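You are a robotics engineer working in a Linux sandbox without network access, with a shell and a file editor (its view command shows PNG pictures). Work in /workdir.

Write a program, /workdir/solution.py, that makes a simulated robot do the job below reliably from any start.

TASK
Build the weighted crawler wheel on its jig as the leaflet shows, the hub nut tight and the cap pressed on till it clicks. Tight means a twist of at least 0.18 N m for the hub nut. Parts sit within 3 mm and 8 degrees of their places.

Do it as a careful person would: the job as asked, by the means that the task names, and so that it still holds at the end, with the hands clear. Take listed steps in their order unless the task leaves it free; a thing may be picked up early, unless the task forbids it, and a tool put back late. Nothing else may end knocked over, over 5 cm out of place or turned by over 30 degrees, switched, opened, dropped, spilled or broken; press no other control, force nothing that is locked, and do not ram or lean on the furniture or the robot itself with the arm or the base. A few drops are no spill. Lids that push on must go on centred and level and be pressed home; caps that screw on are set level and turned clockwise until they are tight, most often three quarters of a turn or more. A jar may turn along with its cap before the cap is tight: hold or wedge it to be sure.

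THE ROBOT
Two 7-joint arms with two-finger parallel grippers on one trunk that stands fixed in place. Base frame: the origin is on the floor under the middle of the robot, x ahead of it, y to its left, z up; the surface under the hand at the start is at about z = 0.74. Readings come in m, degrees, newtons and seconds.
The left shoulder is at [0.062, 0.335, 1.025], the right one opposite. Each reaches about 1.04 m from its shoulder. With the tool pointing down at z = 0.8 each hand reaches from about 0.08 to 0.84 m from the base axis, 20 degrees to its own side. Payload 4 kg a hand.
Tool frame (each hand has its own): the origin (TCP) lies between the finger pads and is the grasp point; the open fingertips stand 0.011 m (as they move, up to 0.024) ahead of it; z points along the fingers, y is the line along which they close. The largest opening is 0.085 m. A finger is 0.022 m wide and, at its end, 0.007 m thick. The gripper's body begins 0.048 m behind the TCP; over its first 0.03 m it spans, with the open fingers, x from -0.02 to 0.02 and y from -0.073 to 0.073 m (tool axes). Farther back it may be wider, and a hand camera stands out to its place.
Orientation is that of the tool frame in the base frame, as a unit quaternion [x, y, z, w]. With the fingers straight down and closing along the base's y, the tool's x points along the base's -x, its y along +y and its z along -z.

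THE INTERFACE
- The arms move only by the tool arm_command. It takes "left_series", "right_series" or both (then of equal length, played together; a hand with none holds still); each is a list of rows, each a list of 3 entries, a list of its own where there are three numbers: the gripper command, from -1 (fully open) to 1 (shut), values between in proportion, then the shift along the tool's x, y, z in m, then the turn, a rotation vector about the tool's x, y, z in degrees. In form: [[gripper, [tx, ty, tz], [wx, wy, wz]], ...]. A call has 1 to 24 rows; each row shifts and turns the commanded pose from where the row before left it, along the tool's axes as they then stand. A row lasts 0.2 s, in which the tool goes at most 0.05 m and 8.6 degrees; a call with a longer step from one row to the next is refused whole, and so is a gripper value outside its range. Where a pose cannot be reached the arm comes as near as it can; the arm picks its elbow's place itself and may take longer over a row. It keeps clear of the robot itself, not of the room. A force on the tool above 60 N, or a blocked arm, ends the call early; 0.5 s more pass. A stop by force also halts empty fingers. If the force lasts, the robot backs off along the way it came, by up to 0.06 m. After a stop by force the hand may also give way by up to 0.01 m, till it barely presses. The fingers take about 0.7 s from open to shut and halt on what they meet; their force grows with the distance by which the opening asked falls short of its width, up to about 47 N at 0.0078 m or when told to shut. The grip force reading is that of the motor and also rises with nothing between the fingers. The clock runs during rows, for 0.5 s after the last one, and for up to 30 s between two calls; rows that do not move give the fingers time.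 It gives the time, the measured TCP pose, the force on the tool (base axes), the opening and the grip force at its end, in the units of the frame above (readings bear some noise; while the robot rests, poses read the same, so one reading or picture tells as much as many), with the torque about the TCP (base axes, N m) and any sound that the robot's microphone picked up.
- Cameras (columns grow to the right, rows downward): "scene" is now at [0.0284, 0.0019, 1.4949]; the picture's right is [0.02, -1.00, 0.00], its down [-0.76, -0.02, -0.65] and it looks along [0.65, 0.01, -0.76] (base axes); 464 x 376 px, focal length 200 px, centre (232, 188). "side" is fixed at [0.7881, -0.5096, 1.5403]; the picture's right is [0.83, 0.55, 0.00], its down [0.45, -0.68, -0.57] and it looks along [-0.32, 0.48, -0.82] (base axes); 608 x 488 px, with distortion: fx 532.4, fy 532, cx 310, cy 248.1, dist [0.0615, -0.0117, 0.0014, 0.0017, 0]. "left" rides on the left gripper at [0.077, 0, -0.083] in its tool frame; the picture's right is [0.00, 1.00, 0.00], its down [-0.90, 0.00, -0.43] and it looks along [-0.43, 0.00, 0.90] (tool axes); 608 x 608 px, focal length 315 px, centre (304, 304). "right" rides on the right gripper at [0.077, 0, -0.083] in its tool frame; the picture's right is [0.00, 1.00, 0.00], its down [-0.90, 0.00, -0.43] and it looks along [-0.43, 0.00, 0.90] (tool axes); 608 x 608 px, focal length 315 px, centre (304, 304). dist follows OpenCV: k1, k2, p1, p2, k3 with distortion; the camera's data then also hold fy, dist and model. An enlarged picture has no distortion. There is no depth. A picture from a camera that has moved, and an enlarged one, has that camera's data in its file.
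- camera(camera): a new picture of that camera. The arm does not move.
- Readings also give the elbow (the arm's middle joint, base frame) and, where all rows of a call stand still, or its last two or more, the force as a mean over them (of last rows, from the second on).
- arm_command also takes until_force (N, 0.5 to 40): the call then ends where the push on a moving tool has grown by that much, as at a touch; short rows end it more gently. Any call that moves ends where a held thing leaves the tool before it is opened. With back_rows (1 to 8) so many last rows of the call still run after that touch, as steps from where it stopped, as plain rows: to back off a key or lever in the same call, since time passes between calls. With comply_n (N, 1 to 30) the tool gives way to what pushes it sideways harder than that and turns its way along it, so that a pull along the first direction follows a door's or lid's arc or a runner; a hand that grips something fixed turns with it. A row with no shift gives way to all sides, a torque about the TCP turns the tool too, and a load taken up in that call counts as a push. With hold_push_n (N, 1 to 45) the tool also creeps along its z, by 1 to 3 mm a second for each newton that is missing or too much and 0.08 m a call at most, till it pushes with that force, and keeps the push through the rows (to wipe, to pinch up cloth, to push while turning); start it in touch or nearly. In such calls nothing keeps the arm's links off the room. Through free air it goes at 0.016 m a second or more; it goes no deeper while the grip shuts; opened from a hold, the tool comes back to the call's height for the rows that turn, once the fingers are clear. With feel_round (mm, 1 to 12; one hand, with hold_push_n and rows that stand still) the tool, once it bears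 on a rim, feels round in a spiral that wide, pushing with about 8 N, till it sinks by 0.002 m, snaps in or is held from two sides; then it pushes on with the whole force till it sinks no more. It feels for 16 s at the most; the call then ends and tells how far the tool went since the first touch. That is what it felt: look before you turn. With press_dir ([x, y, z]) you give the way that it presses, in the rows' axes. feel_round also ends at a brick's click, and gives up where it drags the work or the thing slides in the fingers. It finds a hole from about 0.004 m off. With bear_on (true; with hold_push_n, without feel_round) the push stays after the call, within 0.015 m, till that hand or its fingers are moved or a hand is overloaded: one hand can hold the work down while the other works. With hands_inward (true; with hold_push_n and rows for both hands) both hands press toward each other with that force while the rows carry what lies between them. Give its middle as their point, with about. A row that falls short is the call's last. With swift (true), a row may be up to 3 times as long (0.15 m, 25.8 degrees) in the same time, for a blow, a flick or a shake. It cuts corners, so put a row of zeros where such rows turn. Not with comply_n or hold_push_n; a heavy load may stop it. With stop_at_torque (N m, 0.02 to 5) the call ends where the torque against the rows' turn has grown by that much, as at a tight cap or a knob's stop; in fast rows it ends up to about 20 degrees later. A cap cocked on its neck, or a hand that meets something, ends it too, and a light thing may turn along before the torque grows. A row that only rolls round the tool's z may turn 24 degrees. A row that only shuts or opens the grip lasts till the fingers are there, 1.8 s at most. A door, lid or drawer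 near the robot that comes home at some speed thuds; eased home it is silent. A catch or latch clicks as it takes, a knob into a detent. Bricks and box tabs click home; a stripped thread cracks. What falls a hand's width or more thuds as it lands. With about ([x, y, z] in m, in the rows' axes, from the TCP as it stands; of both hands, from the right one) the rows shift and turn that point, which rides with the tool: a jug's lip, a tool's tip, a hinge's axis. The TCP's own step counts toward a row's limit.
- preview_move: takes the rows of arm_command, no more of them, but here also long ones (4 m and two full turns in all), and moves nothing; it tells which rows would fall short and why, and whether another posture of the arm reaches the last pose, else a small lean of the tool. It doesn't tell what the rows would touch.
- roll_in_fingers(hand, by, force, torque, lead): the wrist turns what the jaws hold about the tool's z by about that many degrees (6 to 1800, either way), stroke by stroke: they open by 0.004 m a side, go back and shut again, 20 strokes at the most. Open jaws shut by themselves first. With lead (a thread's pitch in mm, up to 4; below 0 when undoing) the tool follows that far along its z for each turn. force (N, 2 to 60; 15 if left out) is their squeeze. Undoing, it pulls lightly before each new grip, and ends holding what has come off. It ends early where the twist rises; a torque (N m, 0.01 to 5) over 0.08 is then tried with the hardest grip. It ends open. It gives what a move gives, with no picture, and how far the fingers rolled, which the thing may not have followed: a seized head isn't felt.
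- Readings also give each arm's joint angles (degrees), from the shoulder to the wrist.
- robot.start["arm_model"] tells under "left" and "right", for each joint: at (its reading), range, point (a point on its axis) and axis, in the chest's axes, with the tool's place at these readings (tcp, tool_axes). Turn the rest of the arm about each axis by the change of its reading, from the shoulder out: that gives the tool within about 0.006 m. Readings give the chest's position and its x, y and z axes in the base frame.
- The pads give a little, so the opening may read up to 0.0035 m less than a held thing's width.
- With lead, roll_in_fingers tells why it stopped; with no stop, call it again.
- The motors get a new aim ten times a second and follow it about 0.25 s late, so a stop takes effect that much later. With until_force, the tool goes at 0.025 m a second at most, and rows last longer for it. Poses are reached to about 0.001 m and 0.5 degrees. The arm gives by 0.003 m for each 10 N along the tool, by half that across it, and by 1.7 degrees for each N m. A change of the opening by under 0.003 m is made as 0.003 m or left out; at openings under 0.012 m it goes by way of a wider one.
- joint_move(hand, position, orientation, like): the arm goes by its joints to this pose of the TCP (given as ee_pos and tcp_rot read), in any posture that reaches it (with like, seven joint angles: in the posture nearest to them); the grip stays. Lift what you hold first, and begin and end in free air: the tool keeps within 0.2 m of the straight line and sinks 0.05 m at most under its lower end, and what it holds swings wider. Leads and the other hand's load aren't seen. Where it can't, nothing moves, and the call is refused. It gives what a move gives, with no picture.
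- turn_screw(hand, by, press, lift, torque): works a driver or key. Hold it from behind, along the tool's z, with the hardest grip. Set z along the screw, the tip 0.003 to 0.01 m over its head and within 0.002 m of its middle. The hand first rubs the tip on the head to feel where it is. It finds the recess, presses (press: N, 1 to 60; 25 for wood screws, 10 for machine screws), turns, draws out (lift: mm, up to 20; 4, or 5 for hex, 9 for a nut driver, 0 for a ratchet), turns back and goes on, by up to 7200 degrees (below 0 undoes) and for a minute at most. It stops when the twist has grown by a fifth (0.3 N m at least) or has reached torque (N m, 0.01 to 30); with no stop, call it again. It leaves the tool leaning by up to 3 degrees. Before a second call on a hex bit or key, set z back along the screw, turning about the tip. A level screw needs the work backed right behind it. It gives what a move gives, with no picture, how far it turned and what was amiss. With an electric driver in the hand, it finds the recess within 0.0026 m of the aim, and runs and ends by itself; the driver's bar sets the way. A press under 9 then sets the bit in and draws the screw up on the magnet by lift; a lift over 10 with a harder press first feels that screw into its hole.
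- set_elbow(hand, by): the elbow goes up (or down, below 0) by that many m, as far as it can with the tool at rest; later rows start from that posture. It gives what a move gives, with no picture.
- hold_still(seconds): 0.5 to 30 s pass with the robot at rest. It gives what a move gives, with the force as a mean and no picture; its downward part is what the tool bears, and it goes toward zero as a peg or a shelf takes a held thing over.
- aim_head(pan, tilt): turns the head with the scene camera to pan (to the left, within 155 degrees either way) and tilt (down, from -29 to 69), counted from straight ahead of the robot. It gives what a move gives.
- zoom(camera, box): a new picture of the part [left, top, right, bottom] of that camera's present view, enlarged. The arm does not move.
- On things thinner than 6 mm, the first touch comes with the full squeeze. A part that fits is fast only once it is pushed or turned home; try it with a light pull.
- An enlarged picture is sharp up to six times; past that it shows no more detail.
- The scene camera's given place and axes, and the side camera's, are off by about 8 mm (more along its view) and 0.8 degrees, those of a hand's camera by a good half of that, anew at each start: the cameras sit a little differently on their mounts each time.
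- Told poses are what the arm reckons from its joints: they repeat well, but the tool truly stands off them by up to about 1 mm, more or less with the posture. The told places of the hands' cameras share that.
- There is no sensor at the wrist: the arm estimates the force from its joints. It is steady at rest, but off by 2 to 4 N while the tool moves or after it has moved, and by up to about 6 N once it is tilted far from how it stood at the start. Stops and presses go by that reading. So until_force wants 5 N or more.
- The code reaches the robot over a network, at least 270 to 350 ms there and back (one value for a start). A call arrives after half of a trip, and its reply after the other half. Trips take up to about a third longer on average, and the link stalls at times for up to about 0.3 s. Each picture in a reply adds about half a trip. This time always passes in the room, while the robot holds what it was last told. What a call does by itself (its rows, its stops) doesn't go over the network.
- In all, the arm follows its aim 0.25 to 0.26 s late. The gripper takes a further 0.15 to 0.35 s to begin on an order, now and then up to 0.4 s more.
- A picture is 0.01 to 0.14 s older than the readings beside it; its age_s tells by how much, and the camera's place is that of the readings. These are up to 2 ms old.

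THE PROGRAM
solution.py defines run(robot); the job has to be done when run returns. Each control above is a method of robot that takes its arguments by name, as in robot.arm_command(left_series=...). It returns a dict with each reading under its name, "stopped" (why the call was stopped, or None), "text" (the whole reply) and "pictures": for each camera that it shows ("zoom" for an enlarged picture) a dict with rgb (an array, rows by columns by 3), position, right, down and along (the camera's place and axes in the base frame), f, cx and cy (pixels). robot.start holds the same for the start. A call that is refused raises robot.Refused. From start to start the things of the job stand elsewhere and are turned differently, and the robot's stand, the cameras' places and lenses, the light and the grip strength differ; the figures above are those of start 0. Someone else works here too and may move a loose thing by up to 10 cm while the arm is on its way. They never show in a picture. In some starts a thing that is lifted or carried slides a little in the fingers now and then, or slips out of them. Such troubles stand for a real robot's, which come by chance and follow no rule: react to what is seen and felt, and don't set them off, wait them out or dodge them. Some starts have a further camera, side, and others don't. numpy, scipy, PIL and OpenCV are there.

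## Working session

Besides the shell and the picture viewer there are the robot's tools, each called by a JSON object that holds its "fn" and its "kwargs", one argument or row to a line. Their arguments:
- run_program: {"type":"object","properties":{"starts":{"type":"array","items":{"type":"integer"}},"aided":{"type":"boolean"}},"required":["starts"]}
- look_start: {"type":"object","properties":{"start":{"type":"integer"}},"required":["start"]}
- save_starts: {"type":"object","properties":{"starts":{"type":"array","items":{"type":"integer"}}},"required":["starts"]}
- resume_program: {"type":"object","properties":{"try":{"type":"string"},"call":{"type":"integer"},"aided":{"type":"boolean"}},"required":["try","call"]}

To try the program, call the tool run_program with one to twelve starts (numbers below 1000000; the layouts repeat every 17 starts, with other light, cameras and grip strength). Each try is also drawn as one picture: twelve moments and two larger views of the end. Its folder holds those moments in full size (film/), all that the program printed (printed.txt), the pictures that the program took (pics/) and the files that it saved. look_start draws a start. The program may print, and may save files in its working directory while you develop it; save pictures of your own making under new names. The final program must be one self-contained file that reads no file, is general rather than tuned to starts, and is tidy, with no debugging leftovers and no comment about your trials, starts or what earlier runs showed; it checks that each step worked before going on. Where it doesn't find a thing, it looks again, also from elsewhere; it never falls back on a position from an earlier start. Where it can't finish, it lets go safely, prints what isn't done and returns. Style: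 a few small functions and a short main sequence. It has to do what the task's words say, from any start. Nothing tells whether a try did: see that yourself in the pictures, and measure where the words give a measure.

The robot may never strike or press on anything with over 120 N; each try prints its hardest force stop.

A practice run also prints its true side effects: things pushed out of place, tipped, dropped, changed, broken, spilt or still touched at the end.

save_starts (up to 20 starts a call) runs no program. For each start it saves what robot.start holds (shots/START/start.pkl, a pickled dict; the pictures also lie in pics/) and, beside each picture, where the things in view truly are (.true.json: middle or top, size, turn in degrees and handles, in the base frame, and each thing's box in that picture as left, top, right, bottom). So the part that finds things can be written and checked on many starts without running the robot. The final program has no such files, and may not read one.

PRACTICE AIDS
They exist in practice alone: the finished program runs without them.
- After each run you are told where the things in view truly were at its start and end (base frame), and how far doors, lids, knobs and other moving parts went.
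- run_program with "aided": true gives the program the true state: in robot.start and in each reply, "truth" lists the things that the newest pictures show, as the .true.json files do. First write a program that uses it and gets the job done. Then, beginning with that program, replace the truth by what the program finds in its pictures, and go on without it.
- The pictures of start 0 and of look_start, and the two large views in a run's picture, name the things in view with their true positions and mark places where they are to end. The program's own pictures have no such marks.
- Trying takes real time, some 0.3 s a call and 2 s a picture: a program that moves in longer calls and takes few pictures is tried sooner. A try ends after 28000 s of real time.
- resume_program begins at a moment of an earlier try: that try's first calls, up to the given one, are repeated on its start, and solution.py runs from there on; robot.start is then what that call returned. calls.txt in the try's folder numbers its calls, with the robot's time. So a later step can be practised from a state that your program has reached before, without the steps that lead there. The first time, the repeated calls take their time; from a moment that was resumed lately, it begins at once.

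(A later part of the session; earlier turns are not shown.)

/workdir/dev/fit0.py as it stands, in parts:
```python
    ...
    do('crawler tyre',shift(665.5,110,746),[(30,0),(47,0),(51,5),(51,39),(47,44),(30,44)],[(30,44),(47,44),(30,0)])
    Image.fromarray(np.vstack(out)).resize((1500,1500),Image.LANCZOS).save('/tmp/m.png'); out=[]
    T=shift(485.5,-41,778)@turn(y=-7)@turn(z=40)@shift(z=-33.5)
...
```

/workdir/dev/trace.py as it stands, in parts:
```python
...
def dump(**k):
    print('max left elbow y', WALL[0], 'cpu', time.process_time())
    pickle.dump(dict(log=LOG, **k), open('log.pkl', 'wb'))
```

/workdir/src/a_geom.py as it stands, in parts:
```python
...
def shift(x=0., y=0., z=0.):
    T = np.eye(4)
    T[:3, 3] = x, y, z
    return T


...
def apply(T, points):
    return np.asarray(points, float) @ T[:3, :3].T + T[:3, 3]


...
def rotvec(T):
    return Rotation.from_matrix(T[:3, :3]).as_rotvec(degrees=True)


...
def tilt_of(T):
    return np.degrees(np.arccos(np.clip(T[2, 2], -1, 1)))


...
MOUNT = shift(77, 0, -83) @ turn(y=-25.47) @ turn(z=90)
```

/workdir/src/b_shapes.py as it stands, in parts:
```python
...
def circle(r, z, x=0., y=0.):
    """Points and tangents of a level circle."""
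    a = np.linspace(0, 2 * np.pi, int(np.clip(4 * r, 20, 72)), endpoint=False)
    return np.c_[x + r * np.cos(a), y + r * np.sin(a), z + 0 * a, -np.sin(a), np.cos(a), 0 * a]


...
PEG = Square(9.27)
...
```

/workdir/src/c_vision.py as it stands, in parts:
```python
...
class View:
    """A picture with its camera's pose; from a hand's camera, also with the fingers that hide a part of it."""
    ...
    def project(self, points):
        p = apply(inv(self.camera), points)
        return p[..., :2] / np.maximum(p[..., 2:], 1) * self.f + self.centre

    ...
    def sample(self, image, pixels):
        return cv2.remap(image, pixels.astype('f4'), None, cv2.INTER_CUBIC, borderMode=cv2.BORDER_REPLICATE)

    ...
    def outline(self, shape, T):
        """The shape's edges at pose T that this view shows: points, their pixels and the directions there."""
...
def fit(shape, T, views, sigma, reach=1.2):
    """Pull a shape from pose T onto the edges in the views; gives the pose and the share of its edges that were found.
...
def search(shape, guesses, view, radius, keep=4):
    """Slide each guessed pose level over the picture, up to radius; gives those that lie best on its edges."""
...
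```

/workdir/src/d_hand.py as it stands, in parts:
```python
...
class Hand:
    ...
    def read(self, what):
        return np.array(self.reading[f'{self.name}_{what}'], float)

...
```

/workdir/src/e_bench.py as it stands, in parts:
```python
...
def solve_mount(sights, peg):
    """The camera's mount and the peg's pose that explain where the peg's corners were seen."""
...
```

```bash
cd /workdir; ls src dev runs; cat > dev/lib.py <<'E'
import pickle,glob,json,os,sys
from PIL import Image
for _f in sorted(glob.glob('/workdir/src/*.py')): exec(compile(open(_f).read(),_f,'exec'))
np.set_printoptions(precision=2,suppress=True,linewidth=200)
def load(run):
    """the traced looks of a run, each with its picture file"""
    d=pickle.load(open(f'/workdir/runs/{run}/log.pkl','rb'))
    cache=f'/workdir/runs/{run}/sums.pkl'
    if os.path.exists(cache): sums=pickle.load(open(cache,'rb'))
    else:
        sums={int(np.array(Image.open(f).convert('RGB')).astype('i8').sum()):f for f in sorted(glob.glob(f'/workdir/runs/{run}/pics/*.png'))}
        pickle.dump(sums,open(cache,'wb'))
    for i,e in enumerate(d['log']): e['file']=sums.get(e['sum']); e['i']=i
    return d
def view(e,mount=None):
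    pic=dict(rgb=np.array(Image.open(e['file']).convert('RGB')),f=e['f'],cx=e['centre'][0]+.5,cy=e['centre'][1]+.5)
    return View(pic,e['tool']@(e['mount'] if mount is None else mount),e['tool'],e['opening'])
def sheet(ims,out='/tmp/m.png',cols=4,size=400):
    ims=[cv2.resize(np.asarray(i),(size,size),interpolation=cv2.INTER_AREA) for i in ims]
    while len(ims)%cols: ims.append(ims[0]*0)
    Image.fromarray(np.vstack([np.hstack(ims[k:k+cols]) for k in range(0,len(ims),cols)])).save(out)
def draw(v,shape,T,im=None,colour=(0,255,0),text=None):
    im=v.rgb.copy() if im is None else im
    if T is not None:
        for p in v.outline(shape,T)[1]: cv2.circle(im,tuple(int(a) for a in np.round(p*16)),22,colour,-1,cv2.LINE_AA,4)
    if text: cv2.putText(im,text,(8,36),0,1.1,(255,255,0),2)
    return im
E
python3 - <<'E'
exec(open('dev/lib.py').read())
d=load('006_start14')
E=[e for e in d['log'] if e['hand']=='right']
print([(e['i'],e['file'] is not None) for e in E])
sheet([view(e).rgb for e in E],cols=5,size=300)
E
```

```text
dev:
ba.py
base.py
collect.py
fit0.py
mk.sh
mont.py
motion0.py
peg.py
trace.py

runs:
002_start0
003_start0
004_start0
005_start0
006_start0
006_start14
006_start5

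src:
a_geom.py
b_shapes.py
c_vision.py
d_hand.py
e_bench.py
[(23, True), (24, True), (25, True), (26, True), (27, True), (28, True), (29, True), (30, True), (31, True)]
```

View /tmp/m.png

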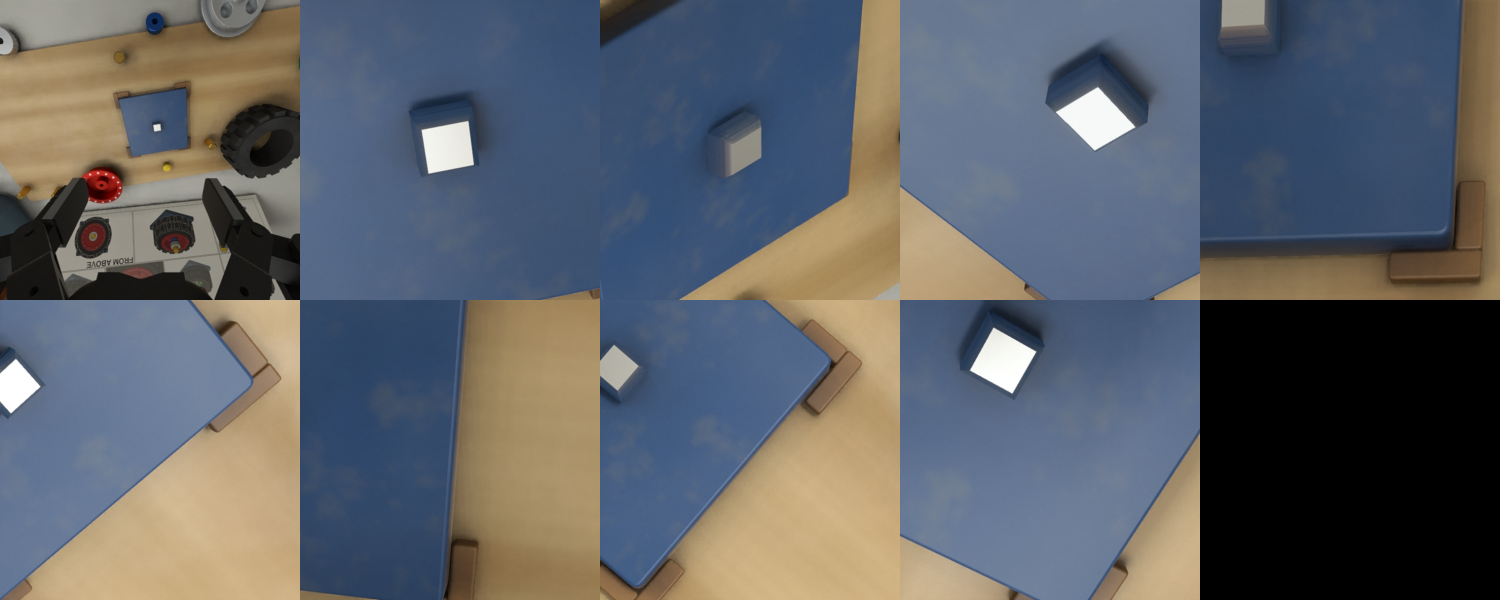

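```bash
cd /workdir; python3 - <<'E'
exec(open('dev/lib.py').read())
d=load('006_start14')
s=d['sights']['right']; print(len(s))
for k in range(1,len(s)+1):
    m,p,sc=solve_mount(s[:k],shift(615,155,763.5)); print(k,(inv(MOUNT)@m)[:3,3],rotvec(inv(MOUNT)@m),p[:3,3],sc)
for e in [e for e in d['log'] if e['hand']=='right'][1:4]:
    v=view(e,MOUNT); peg=shift(*e['point'])
    G=search(PEG,[peg@shift(z=z) for z in(-8,0,8)],v,18)
    for T in G:
        T,sh=fit(PEG,T,[v],[9,9,9,1,1,3],0.6); print(e['i'],e['point'],T[:3,3],round(tilt_of(T),1),round(sh,2))
# fingers rectified onto the tool plane x=11
ims=[]
for run in('006_start0','006_start5','006_start14'):
    d=load(run)
    for h in('left','right'):
        if h not in d: continue
        e=[e for e in d['log'] if e['hand']==h and e['point'] is None][0]; v=view(e,d[h][0])
        y,z=np.meshgrid(np.arange(-60,60,0.1),np.arange(20,-10,-0.1))
        im=v.sample(v.rgb,v.project(apply(v.tool,np.dstack([0*y+11,y,z]))))
        im=((im/255.)**0.6*255).astype('u1')
        for yy in(-42.65,42.65,-49.65,49.65): im[:,int((yy+60)*10)]=(0,255,0)
        im[int((20-11)*10)]=(0,255,0)
        ims.append(np.hstack([im[30:200,60:300],im[30:200,900:1140]]))
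Image.fromarray(np.vstack([np.hstack(ims[:3]),np.hstack(ims[3:]+[ims[0]*0])])).save('/tmp/m.png')
E
```

```text
4
1 [-0. -0.  0.] [-0.03  0.01 -0.  ] [610.56 152.67 767.7 ] 1.8656584535273143e-09
2 [ -2.2  -23.84   1.59] [-1.75 -0.83 -0.16] [595.78 151.65 756.04] 0.005953963868860089
3 [-17.91 -15.99  24.13] [-1.7  -0.8   0.75] [612.8  136.76 738.97] 0.12412127128921606
4 [ 2.67 -1.1   4.98] [-0.74  0.38 -0.87] [615.01 155.91 764.6 ] 0.43097189724349205
24 [612.84 153.44 763.5 ] [610.46 152.67 767.68] 0.0 1.0
24 [612.84 153.44 763.5 ] [610.52 152.68 767.56] 0.0 1.0
24 [612.84 153.44 763.5 ] [610.56 152.69 767.46] 0.1 1.0
25 [610.56 152.67 767.7 ] [605.26 147.52 771.33] 1.9 0.95
25 [610.56 152.67 767.7 ] [604.44 146.71 772.22] 1.9 0.93
25 [610.56 152.67 767.7 ] [606.25 148.49 770.25] 1.9 0.93
26 [595.78 151.65 756.05] [608.99 155.41 765.61] 0.1 1.0
26 [595.78 151.65 756.05] [608.91 155.49 765.77] 0.1 1.0
26 [595.78 151.65 756.05] [609.06 155.33 765.45] 0.2 1.0
```

View /tmp/m.png

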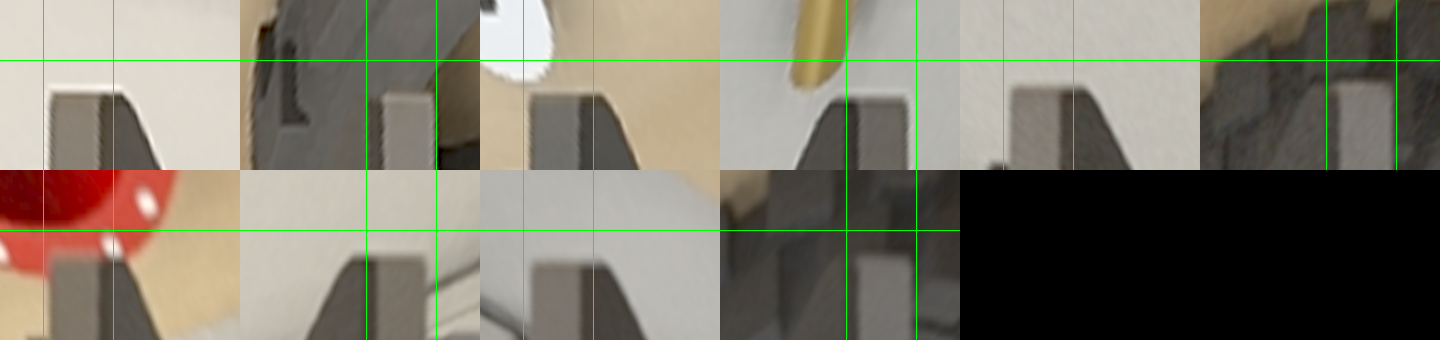

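```bash
cd /workdir; ls; ls src dev runs; wc -l src/*.py dev/*.py; cat src/a_geom.py src/b_shapes.py
```

```text
__pycache__
dev
pics
runs
shots
solution.py
src
start0
dev:
ba.py
base.py
collect.py
fit0.py
lib.py
mk.sh
mont.py
motion0.py
peg.py
trace.py

runs:
002_start0
003_start0
004_start0
005_start0
006_start0
006_start14
006_start5

src:
a_geom.py
b_shapes.py
c_vision.py
d_hand.py
e_bench.py
   62 src/a_geom.py
   65 src/b_shapes.py
  144 src/c_vision.py
  120 src/d_hand.py
  114 src/e_bench.py
   47 dev/ba.py
   47 dev/base.py
   32 dev/collect.py
   88 dev/fit0.py
   27 dev/lib.py
   10 dev/mont.py
   66 dev/motion0.py
   13 dev/peg.py
   28 dev/trace.py
  863 total
import itertools

import cv2
import numpy as np
from numpy.linalg import inv, norm
from scipy.optimize import least_squares
from scipy.spatial.transform import Rotation

# ---------------------------------------------------------------- poses (4 x 4 matrices; mm and degrees)

UP = np.array([0., 0., 1.])


def shift(x=0., y=0., z=0.):
    T = np.eye(4)
    T[:3, 3] = x, y, z
    return T


def turn(x=0., y=0., z=0.):
    T = np.eye(4)
    T[:3, :3] = Rotation.from_rotvec([x, y, z], degrees=True).as_matrix()
    return T


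def apply(T, points):
    return np.asarray(points, float) @ T[:3, :3].T + T[:3, 3]


def placed(T, position):
    """T's orientation at another position."""
    return shift(*(position - T[:3, 3])) @ T


def rotvec(T):
    return Rotation.from_matrix(T[:3, :3]).as_rotvec(degrees=True)


def unit(v):
    return v / np.maximum(norm(v, axis=-1, keepdims=True), 1e-12)


def swing(a, b):
    """Rotation vector of the shortest turn from direction a to direction b."""
    axis = np.cross(a, b)
    return unit(axis) * np.degrees(np.arctan2(norm(axis), a @ b))


def tilt_of(T):
    return np.degrees(np.arccos(np.clip(T[2, 2], -1, 1)))


def heading(v):
    return np.degrees(np.arctan2(v[1], v[0]))


def wrap(angle, period=360):
    return (angle + period / 2) % period - period / 2


DOWN = turn(y=180)
MOUNT = shift(77, 0, -83) @ turn(y=-25.47) @ turn(z=90)


# ---------------------------------------------------------------- shapes

def circle(r, z, x=0., y=0.):
    """Points and tangents of a level circle."""
    a = np.linspace(0, 2 * np.pi, int(np.clip(4 * r, 20, 72)), endpoint=False)
    return np.c_[x + r * np.cos(a), y + r * np.sin(a), z + 0 * a, -np.sin(a), np.cos(a), 0 * a]


def line(a, b, count):
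    return np.c_[np.linspace(a, b, count + 2)[1:-1], np.tile(unit(np.subtract(b, a, dtype=float)), (count, 1))]


class Round:
    """A turned part, given by its (radius, height) profile. Its origin is the middle of its underside."""

    def __init__(self, profile, circles=None, sides=True):
        self.radius, self.height = np.max(profile, axis=0)
        self.middle = np.array([0, 0, self.height / 2])
        self.circles = np.vstack([circle(*c) for c in circles or [p for p in profile if p[0]]])
        self.sides = [(a[0], a[1], b[1]) for a, b in zip(profile, profile[1:]) if sides and a[0] == b[0] and b[1] - a[1] > 5]
        solid = cv2.fillPoly(np.zeros((800, 600), 'u1'), [np.round(np.multiply(profile, 10) + [0, 50]).astype('i4')], 1)
        self.solid = cv2.erode(solid, np.ones((3, 3)))

    def edges(self, eye):
        """Points and tangents of the edges that an eye sees (all in the part's frame)."""
        edges = [self.circles]
        for (r, low, high), side in itertools.product(self.sides, (1, -1)):
            if norm(eye[:2]) > 0.15 * abs(eye[2]) + r:
                a = np.arctan2(eye[1], eye[0]) + side * np.arccos(r / norm(eye[:2]))
                x, y = r * np.cos(a), r * np.sin(a)
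                edges.append(line((x, y, low), (x, y, high), int((high - low) / 2)))
        edges = np.vstack(edges)
        ray = edges[:, None, :3] + unit(eye - edges[:, :3])[:, None] * np.geomspace(0.3, 90, 48)[:, None]
        row, column = ray[..., 2] * 10 + 50.5, norm(ray[..., :2], axis=2) * 10 + 0.5
        return edges[~self.solid[np.clip(row, 0, 799).astype(int), np.clip(column, 0, 599).astype(int)].any(1)]


class Square:
    """A level square, centred on its origin."""

    def __init__(self, side):
        self.radius, self.middle = side / 2, np.zeros(3)
        self.corners = side / 2 * np.array([[1, 1, 0], [-1, 1, 0], [-1, -1, 0], [1, -1, 0]])

    def edges(self, eye):
        return np.vstack([line(a, b, 10) for a, b in zip(self.corners, np.roll(self.corners, 1, axis=0))])


PEG = Square(9.27)
POCKETS = [(19, 0), (0, 19), (-19, 0), (0, -19)]
INNER = Round([(0, 0), (36, 0), (36, 3.7), (30, 4), (30, 13.7), (29.6, 14), (9.5, 14), (7.5, 16), (7.5, 27), (3, 27),
               (3, 65.5), (2, 67), (0, 67)],
              [(36, 0.3), (35.8, 3.8), (30, 4), (29.8, 13.9), (9.5, 14), (7.5, 16), (7.5, 27), (2, 67)]
              + [(6.55, 13.85, x, y) for x, y in POCKETS])
WEIGHT = Round([(0, 0), (4.8, 0), (6, 1.2), (6, 20.8), (4.8, 22), (0, 22)])
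RING = Round([(26, 0), (29.2, 0), (29.7, 0.5), (29.7, 13.5), (29.2, 14), (26, 14)],
             [(26, 0.3), (29.65, 0.4), (29.7, 13.5), (29.2, 14), (26, 14)])
TYRE = Round([(33, 0), (47, 0), (54, 3), (54, 40), (47, 44), (30.3, 44), (30.3, 3)], [(30.3, 44), (47, 44), (30.3, 3)], False)
OUTER = Round([(3.3, 0), (28, 0), (29.8, 2), (29.8, 19), (36, 19), (36, 22), (27.1, 22), (27.1, 3), (10, 3), (10, 15), (3.3, 15)],
              [(29.8, 2), (36, 19), (36, 22), (27.1, 22), (10, 15), (3.3, 15)])
WASHER = Round([(3.3, 0), (9.55, 0), (9.95, 0.4), (9.95, 6.6), (9.55, 7), (3.3, 7)])
NUT = Round([(3.3, 0), (7, 0), (7, 3), (12.8, 3), (12.8, 10.8), (12.6, 11), (3.3, 11)], [(12.6, 11), (3.3, 11), (12.7, 3.2), (3.3, 0)])
CAP = Round([(3.1, 0), (7, 0), (7, 9.5), (4, 12), (0, 12), (0, 6), (3.1, 6)], [(3.1, 0), (7, 0), (7, 9.5), (4, 12)])
```

```bash
cd /workdir; cat src/c_vision.py src/d_hand.py
```

```text
# ---------------------------------------------------------------- pictures

def tip_ahead(opening):
    """How far the fingertips stand ahead of the TCP."""
    return np.sqrt(57.5 ** 2 - (opening / 2 - 5.5) ** 2) - 33


def camera_pose(picture):
    T = shift(*np.multiply(picture['position'], 1000))
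    T[:3, :3] = Rotation.from_matrix(np.c_[picture['right'], picture['down'], picture['along']]).as_matrix()
    return T


class View:
    """A picture with its camera's pose; from a hand's camera, also with the fingers that hide a part of it."""

    def __init__(self, picture, camera, tool=None, opening=None):
        self.rgb, self.camera, self.tool, self.opening = picture['rgb'], camera, tool, opening
        self.f, self.centre = picture['f'], np.array([picture['cx'], picture['cy']]) - 0.5
        self.size = np.array(self.rgb.shape[1::-1])
        self.tones = cv2.GaussianBlur(np.sqrt(self.rgb.astype('f4') + 8) * 20, (0, 0), 1)
        self.grain = max(0.5, np.median(norm(self.tones[:, 2:] - self.tones[:, :-2], axis=2)) / 2)

    @property
    def eye(self):
        return self.camera[:3, 3]

    def project(self, points):
        p = apply(inv(self.camera), points)
        return p[..., :2] / np.maximum(p[..., 2:], 1) * self.f + self.centre

    def rays(self, pixels):
        pixels = np.asarray(pixels, float)
        return np.concatenate([(pixels - self.centre) / self.f, np.ones_like(pixels[..., :1])], -1) @ self.camera[:3, :3].T

    def on_level(self, pixels, z):
        rays = self.rays(pixels)
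        return self.eye + rays * (z - self.eye[2]) / np.minimum(rays[..., 2:], -1e-3)

    def scale(self, point):
        """Pixels to the millimetre at that point."""
        return self.f / max(apply(inv(self.camera), point)[2], 1)

    def sample(self, image, pixels):
        return cv2.remap(image, pixels.astype('f4'), None, cv2.INTER_CUBIC, borderMode=cv2.BORDER_REPLICATE)

    def shows(self, points):
        """Which points lie in the picture and are not behind the gripper."""
        pixels = self.project(points)
        shown = ((pixels > 3) & (pixels < self.size - 4)).all(-1)
        if self.tool is None:
            return shown
        half, tip = self.opening / 2, tip_ahead(self.opening)
        boxes = [((-11.5, half + 0.3, tip - 39), (11.5, half + 8.5, tip + 0.5)), ((-8, half + 7, tip - 39), (8, half + 17, tip - 2)),
                 ((-20, max(min(half, 15), half - 20), -70), (20, 90, tip - 37)), ((-40, 0, -120), (37, 45, -47))]
        eye = apply(inv(self.tool), self.eye)
        rays = apply(inv(self.tool), points) - eye
        for box, side in itertools.product(boxes, (1, -1)):
            a, b = ((np.multiply(corner, [1, side, 1]) - eye) / (rays + 1e-9) for corner in box)
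            enters, leaves = np.minimum(a, b).max(-1), np.maximum(a, b).min(-1)
            shown &= ~((enters < leaves) & (enters < 1) & (leaves > 0))
        return shown

    def outline(self, shape, T):
        """The shape's edges at pose T that this view shows: points, their pixels and the directions there."""
        edges = shape.edges(apply(inv(T), self.eye))
        points = apply(T, edges[:, :3])
        shown = self.shows(points)
        points, tangents = points[shown], edges[shown, 3:] @ T[:3, :3].T
        pixels = self.project(points)
        return points, pixels, unit(self.project(points + 0.1 * tangents) - pixels)

    def match(self, shape, T, reach):
        """For each edge point: the plane through the nearest edge in the picture, the distance to it, and its clearness."""
        points, pixels, along = self.outline(shape, T)
        if len(points) < 8:
            return np.zeros((1, 3)), np.zeros((1, 3)), np.zeros(1), np.zeros(1)
        across = along[:, ::-1] * [1, -1]
        width = max(reach * self.scale(points.mean(0)), 1)
        steps = np.arange(-int(1.5 * width) - 3, int(1.5 * width) + 4)
        strip = pixels[:, None] + steps[:, None] * across[:, None]
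        tones = sum(self.sample(self.tones, strip + k * along[:, None]) for k in (-1.5, 0, 1.5)) / 3
        slope = norm(tones[:, 2:] - tones[:, :-2], axis=2) / 2
        before, here, after, steps = slope[:, :-2], slope[:, 1:-1], slope[:, 2:], steps[2:-2]
        clear = np.clip((here - 1.5 * self.grain) / (here + 2 * self.grain), 0, 1) * (here > before) * (here >= after)
        best = np.arange(len(points)), (clear * np.exp(-0.5 * (steps / width) ** 2)).argmax(1)
        peak = 0.5 * (before[best] - after[best]) / np.minimum(before[best] - 2 * here[best] + after[best], -1e-6)
        found = pixels + (steps[best[1]] + np.clip(peak, -0.5, 0.5))[:, None] * across
        normals = unit(np.cross(self.rays(found), self.rays(found + along)))
        return points, normals, ((points - self.eye) * normals).sum(1), clear[best]


def middle(shape, T):
    return apply(T, shape.middle)


def fit(shape, T, views, sigma, reach=1.2):
    """Pull a shape from pose T onto the edges in the views; gives the pose and the share of its edges that were found.

    sigma: how far it may shift (3) and turn (3) from T. Each view but the last may be a little off."""
    pivot, count = middle(shape, T), 6 + 3 * len(views)
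    stiffness = 1 / np.r_[sigma, [0.3] * (count - 9), [1e-3] * 3] ** 2
    x = np.zeros(count)
    for tolerance in np.r_[np.geomspace(reach, 0.25, 6), 0.25]:
        pose = shift(*(pivot + x[:3])) @ turn(*x[3:6]) @ shift(*-pivot) @ T
        H, g, shares = np.diag(stiffness), -stiffness * x, []
        for view, k in zip(views, range(6, count, 3)):
            points, normals, miss, clear = view.match(shape, shift(*x[k:k + 3]) @ pose, tolerance)
            pixel = 1 / view.scale(pivot)
            weight = clear / (1 + (miss / max(0.4 * tolerance, 0.5 * pixel)) ** 2) ** 2
            J = np.zeros((len(points), count))
            J[:, :3] = J[:, k:k + 3] = normals
            J[:, 3:6] = np.radians(np.cross(points - pivot - x[:3], normals))
            weighted = J.T * weight / len(points) / max(0.02, 0.1 * pixel) ** 2
            H, g = H + weighted @ J, g - weighted @ miss
            shares.append(np.mean(np.minimum(2 * clear, 1) * np.exp(-0.5 * (miss / max(0.15, 0.6 * pixel)) ** 2)))
        x += np.linalg.solve(H, g)
    return pose, min(shares)


def search(shape, guesses, view, radius, keep=4):
    """Slide each guessed pose level over the picture, up to radius; gives those that lie best on its edges."""
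    scale = view.scale(middle(shape, guesses[0]))
    zoom = min(1., 1 / (scale * (0.3 + 0.012 * shape.radius)))
    slopes = cv2.Sobel(view.tones, -1, 1, 0, scale=1 / 8) + 1j * cv2.Sobel(view.tones, -1, 0, 1, scale=1 / 8)
    field = (slopes ** 2).sum(2)
    field /= abs(field) + (5 * view.grain) ** 2
    field = cv2.resize(np.dstack([field.real, field.imag]).astype('f4'), None, fx=zoom, fy=zoom, interpolation=cv2.INTER_AREA)
    n = int(radius * scale * zoom) + 1
    field = np.pad(cv2.GaussianBlur(field, (0, 0), 0.7), ((n, n + 1), (n, n + 1), (0, 0)))
    found = []
    for T in guesses:
        _, pixels, along = view.outline(shape, T)
        twice = -(along[:, 0] + 1j * along[:, 1]) ** 2
        votes = np.zeros((2 * n + 1, 2 * n + 1), 'f4')
        for (u, v), w in zip(((pixels + 0.5) * zoom).astype(int), np.c_[twice.real, twice.imag].astype('f4')):
            votes += field[v:v + 2 * n + 1, u:u + 2 * n + 1] @ w
        _, top, _, at = cv2.minMaxLoc(votes)
        here = middle(shape, T)
        there = view.on_level(view.project(here) + (np.array(at) - n) / zoom, here[2])
        found.append((top / (len(pixels) + 20), shift(*(there - here)) @ T))
    return [T for _, T in sorted(found, key=lambda item: -item[0])[:keep]]


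# ---------------------------------------------------------------- the hands

UPPER_ARM, FOREARM, WRIST_TO_TCP = 421., 314., 309.5
FULLY_OPEN = 85.


class Trouble(Exception):
    """A step did not go as meant."""


def between(A, B, t, extra_turn=0.):
    """The tool pose at share t of the way from A to B: its lean and its turn about the upright change evenly."""
    leans = [swing(-UP, T[:3, 2]) for T in (A, B)]
    yaws = [heading((turn(*-lean) @ T @ DOWN)[:, 0]) for lean, T in zip(leans, (A, B))]
    yaw = yaws[0] + t * (wrap(yaws[1] - yaws[0]) + extra_turn)
    return shift(*(A + t * (B - A))[:3, 3]) @ turn(*(leans[0] + t * (leans[1] - leans[0]))) @ turn(z=yaw) @ DOWN


class Hand:
    def __init__(self, robot, name):
        self.robot, self.name, self.side = robot, name, 1 if name == 'left' else -1
        self.shoulder = np.array([60., 333. * self.side, 1025.])
        self.reading, self.mount, self.grip = robot.start, MOUNT, -1.
        self.pose = self.measured()

    def read(self, what):
        return np.array(self.reading[f'{self.name}_{what}'], float)

    def measured(self):
        return shift(*1000 * self.read('ee_pos')) @ turn(*Rotation.from_quat(self.read('tcp_rot')).as_rotvec(degrees=True))

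    @property
    def opening(self):
        return 1000 * float(self.read('opening'))

    def posture(self, T):
        """With the elbow up: the elbow's place, the arm's stretch, and the wrist's twist, bend and roll (0 to 360)."""
        line = T[:3, 3] - WRIST_TO_TCP * T[:3, 2] - self.shoulder
        stretch, forward = norm(line), unit(line)
        span = np.clip(stretch, 150, UPPER_ARM + FOREARM - 1)
        a = (UPPER_ARM ** 2 - FOREARM ** 2 + span ** 2) / (2 * span)
        hinge = unit(np.cross(UP, forward))
        upper = a * forward + np.sqrt(UPPER_ARM ** 2 - a ** 2) * np.cross(forward, hinge)
        bend = swing(unit(span * forward - upper), T[:3, 2])
        roll = np.degrees(np.arctan2(-bend @ T[:3, 0], bend @ T[:3, 1])) % 360
        return self.shoulder + upper, stretch, norm(swing(hinge, unit(bend))), norm(bend), roll

    def strain(self, T):
        """Zero where the arm takes the pose with ease; over one where it comes near its limits."""
        _, stretch, twist, bend, roll = self.posture(T)
        excess = [(stretch - 712) / 12, (330 - stretch) / 40, (twist - 80) / 25, (35 - bend) / 12, (bend - 98) / 10,
                  (abs(roll - 180) - 135) / 15]
        return float(np.sum(np.maximum(excess, 0) ** 2))

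    def way(self, goal, count=12):
        """Poses from here to the goal, turning the way round that the last joint allows."""
        rolls = [self.posture(between(self.pose, goal, t))[4] for t in np.linspace(0, 1, 13)]
        now = 180 - self.side * self.read('joint angles')[6]
        ends = now + wrap(rolls[0] - now) + wrap(np.diff(rolls)).sum()
        extra = 360 * np.round((rolls[-1] - ends) / 360) if not -15 < ends < 375 or abs(rolls[-1] - 180) < 165 else 0
        return [between(self.pose, goal, t, extra) for t in np.linspace(0, 1, count + 1)[1:]]

    def play(self, rows, **options):
        self.reading = self.robot.arm_command(**{self.name + '_series': rows}, **options)
        return self.reading['stopped']

    def still(self, count):
        return [[self.grip, [0, 0, 0], [0, 0, 0]]] * count

    def follow(self, poses, step=40., rest=1, **options):
        """Go through the poses in straight lines; gives why the arm stopped or fell short, or None."""
        rows, at = [], self.pose
        for goal in poses:
            count = int(max(norm((goal - at)[:3, 3]) / step, norm(rotvec(inv(at) @ goal)) / 8.3)) + 1
            start, rotation = at, rotvec(inv(at) @ goal)
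            for t in np.arange(1, count + 1) / count:
                pose = placed(start @ turn(*t * rotation), (start + t * (goal - start))[:3, 3])
                change, at = inv(at) @ pose, pose
                rows.append([self.grip, (change[:3, 3] / 1000).tolist(), rotvec(change).tolist()])
        rows += self.still(rest)
        stopped = None
        for k in range(0, len(rows), 24):
            stopped = stopped or self.play(rows[k:k + 24], **options)
        error = inv(at) @ self.measured()
        missed = norm(error[:3, 3]), norm(rotvec(error))
        self.pose = self.measured() if stopped or missed[0] > 2 or missed[1] > 1 else at
        return stopped or (f'the {self.name} hand fell short' if missed[0] > 6 or missed[1] > 4 else None)

    def move(self, *poses, **options):
        failure = self.follow(poses, **options)
        if failure:
            raise Trouble(failure)

    def raise_elbow(self):
        if norm(1000 * self.read('elbow') - self.posture(self.pose)[0]) > 70:
            self.reading = self.robot.set_elbow(hand=self.name, by=0.25)

    def open_to(self, width):
        """Set the opening; a width of zero shuts the fingers as hard as they go."""
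        self.grip = float(np.clip(1 - 2 * width / FULLY_OPEN, -1, 1))
        self.play(self.still(1))

    def look(self, point=None, radius=None):
        """Take a picture, enlarged round the point if one is given. It also tells the tool's pose most exactly."""
        if point is None:
            picture = self.robot.camera(camera=self.name)['pictures'][self.name]
        else:
            p = apply(inv(self.pose @ self.mount), point)
            half = int(np.clip(315 * radius / max(p[2], 1), 51, 304))
            u, v = np.clip(304 + 315 * p[:2] / max(p[2], 1), half, 608 - half).astype(int).tolist()
            picture = self.robot.zoom(camera=self.name, box=[u - half, v - half, u + half, v + half])['pictures']['zoom']
        self.pose = camera_pose(picture) @ inv(MOUNT)
        return View(picture, self.pose @ self.mount, self.pose, self.opening)

    def aimed(self, orientation, point, distance, offset=(0., -0.2)):
        """The tool pose of that orientation whose camera has the point at that distance and offset from its axis."""
        camera = orientation @ self.mount
        return shift(*(point - apply(camera, distance * unit(np.r_[offset, 1.])))) @ orientation
```

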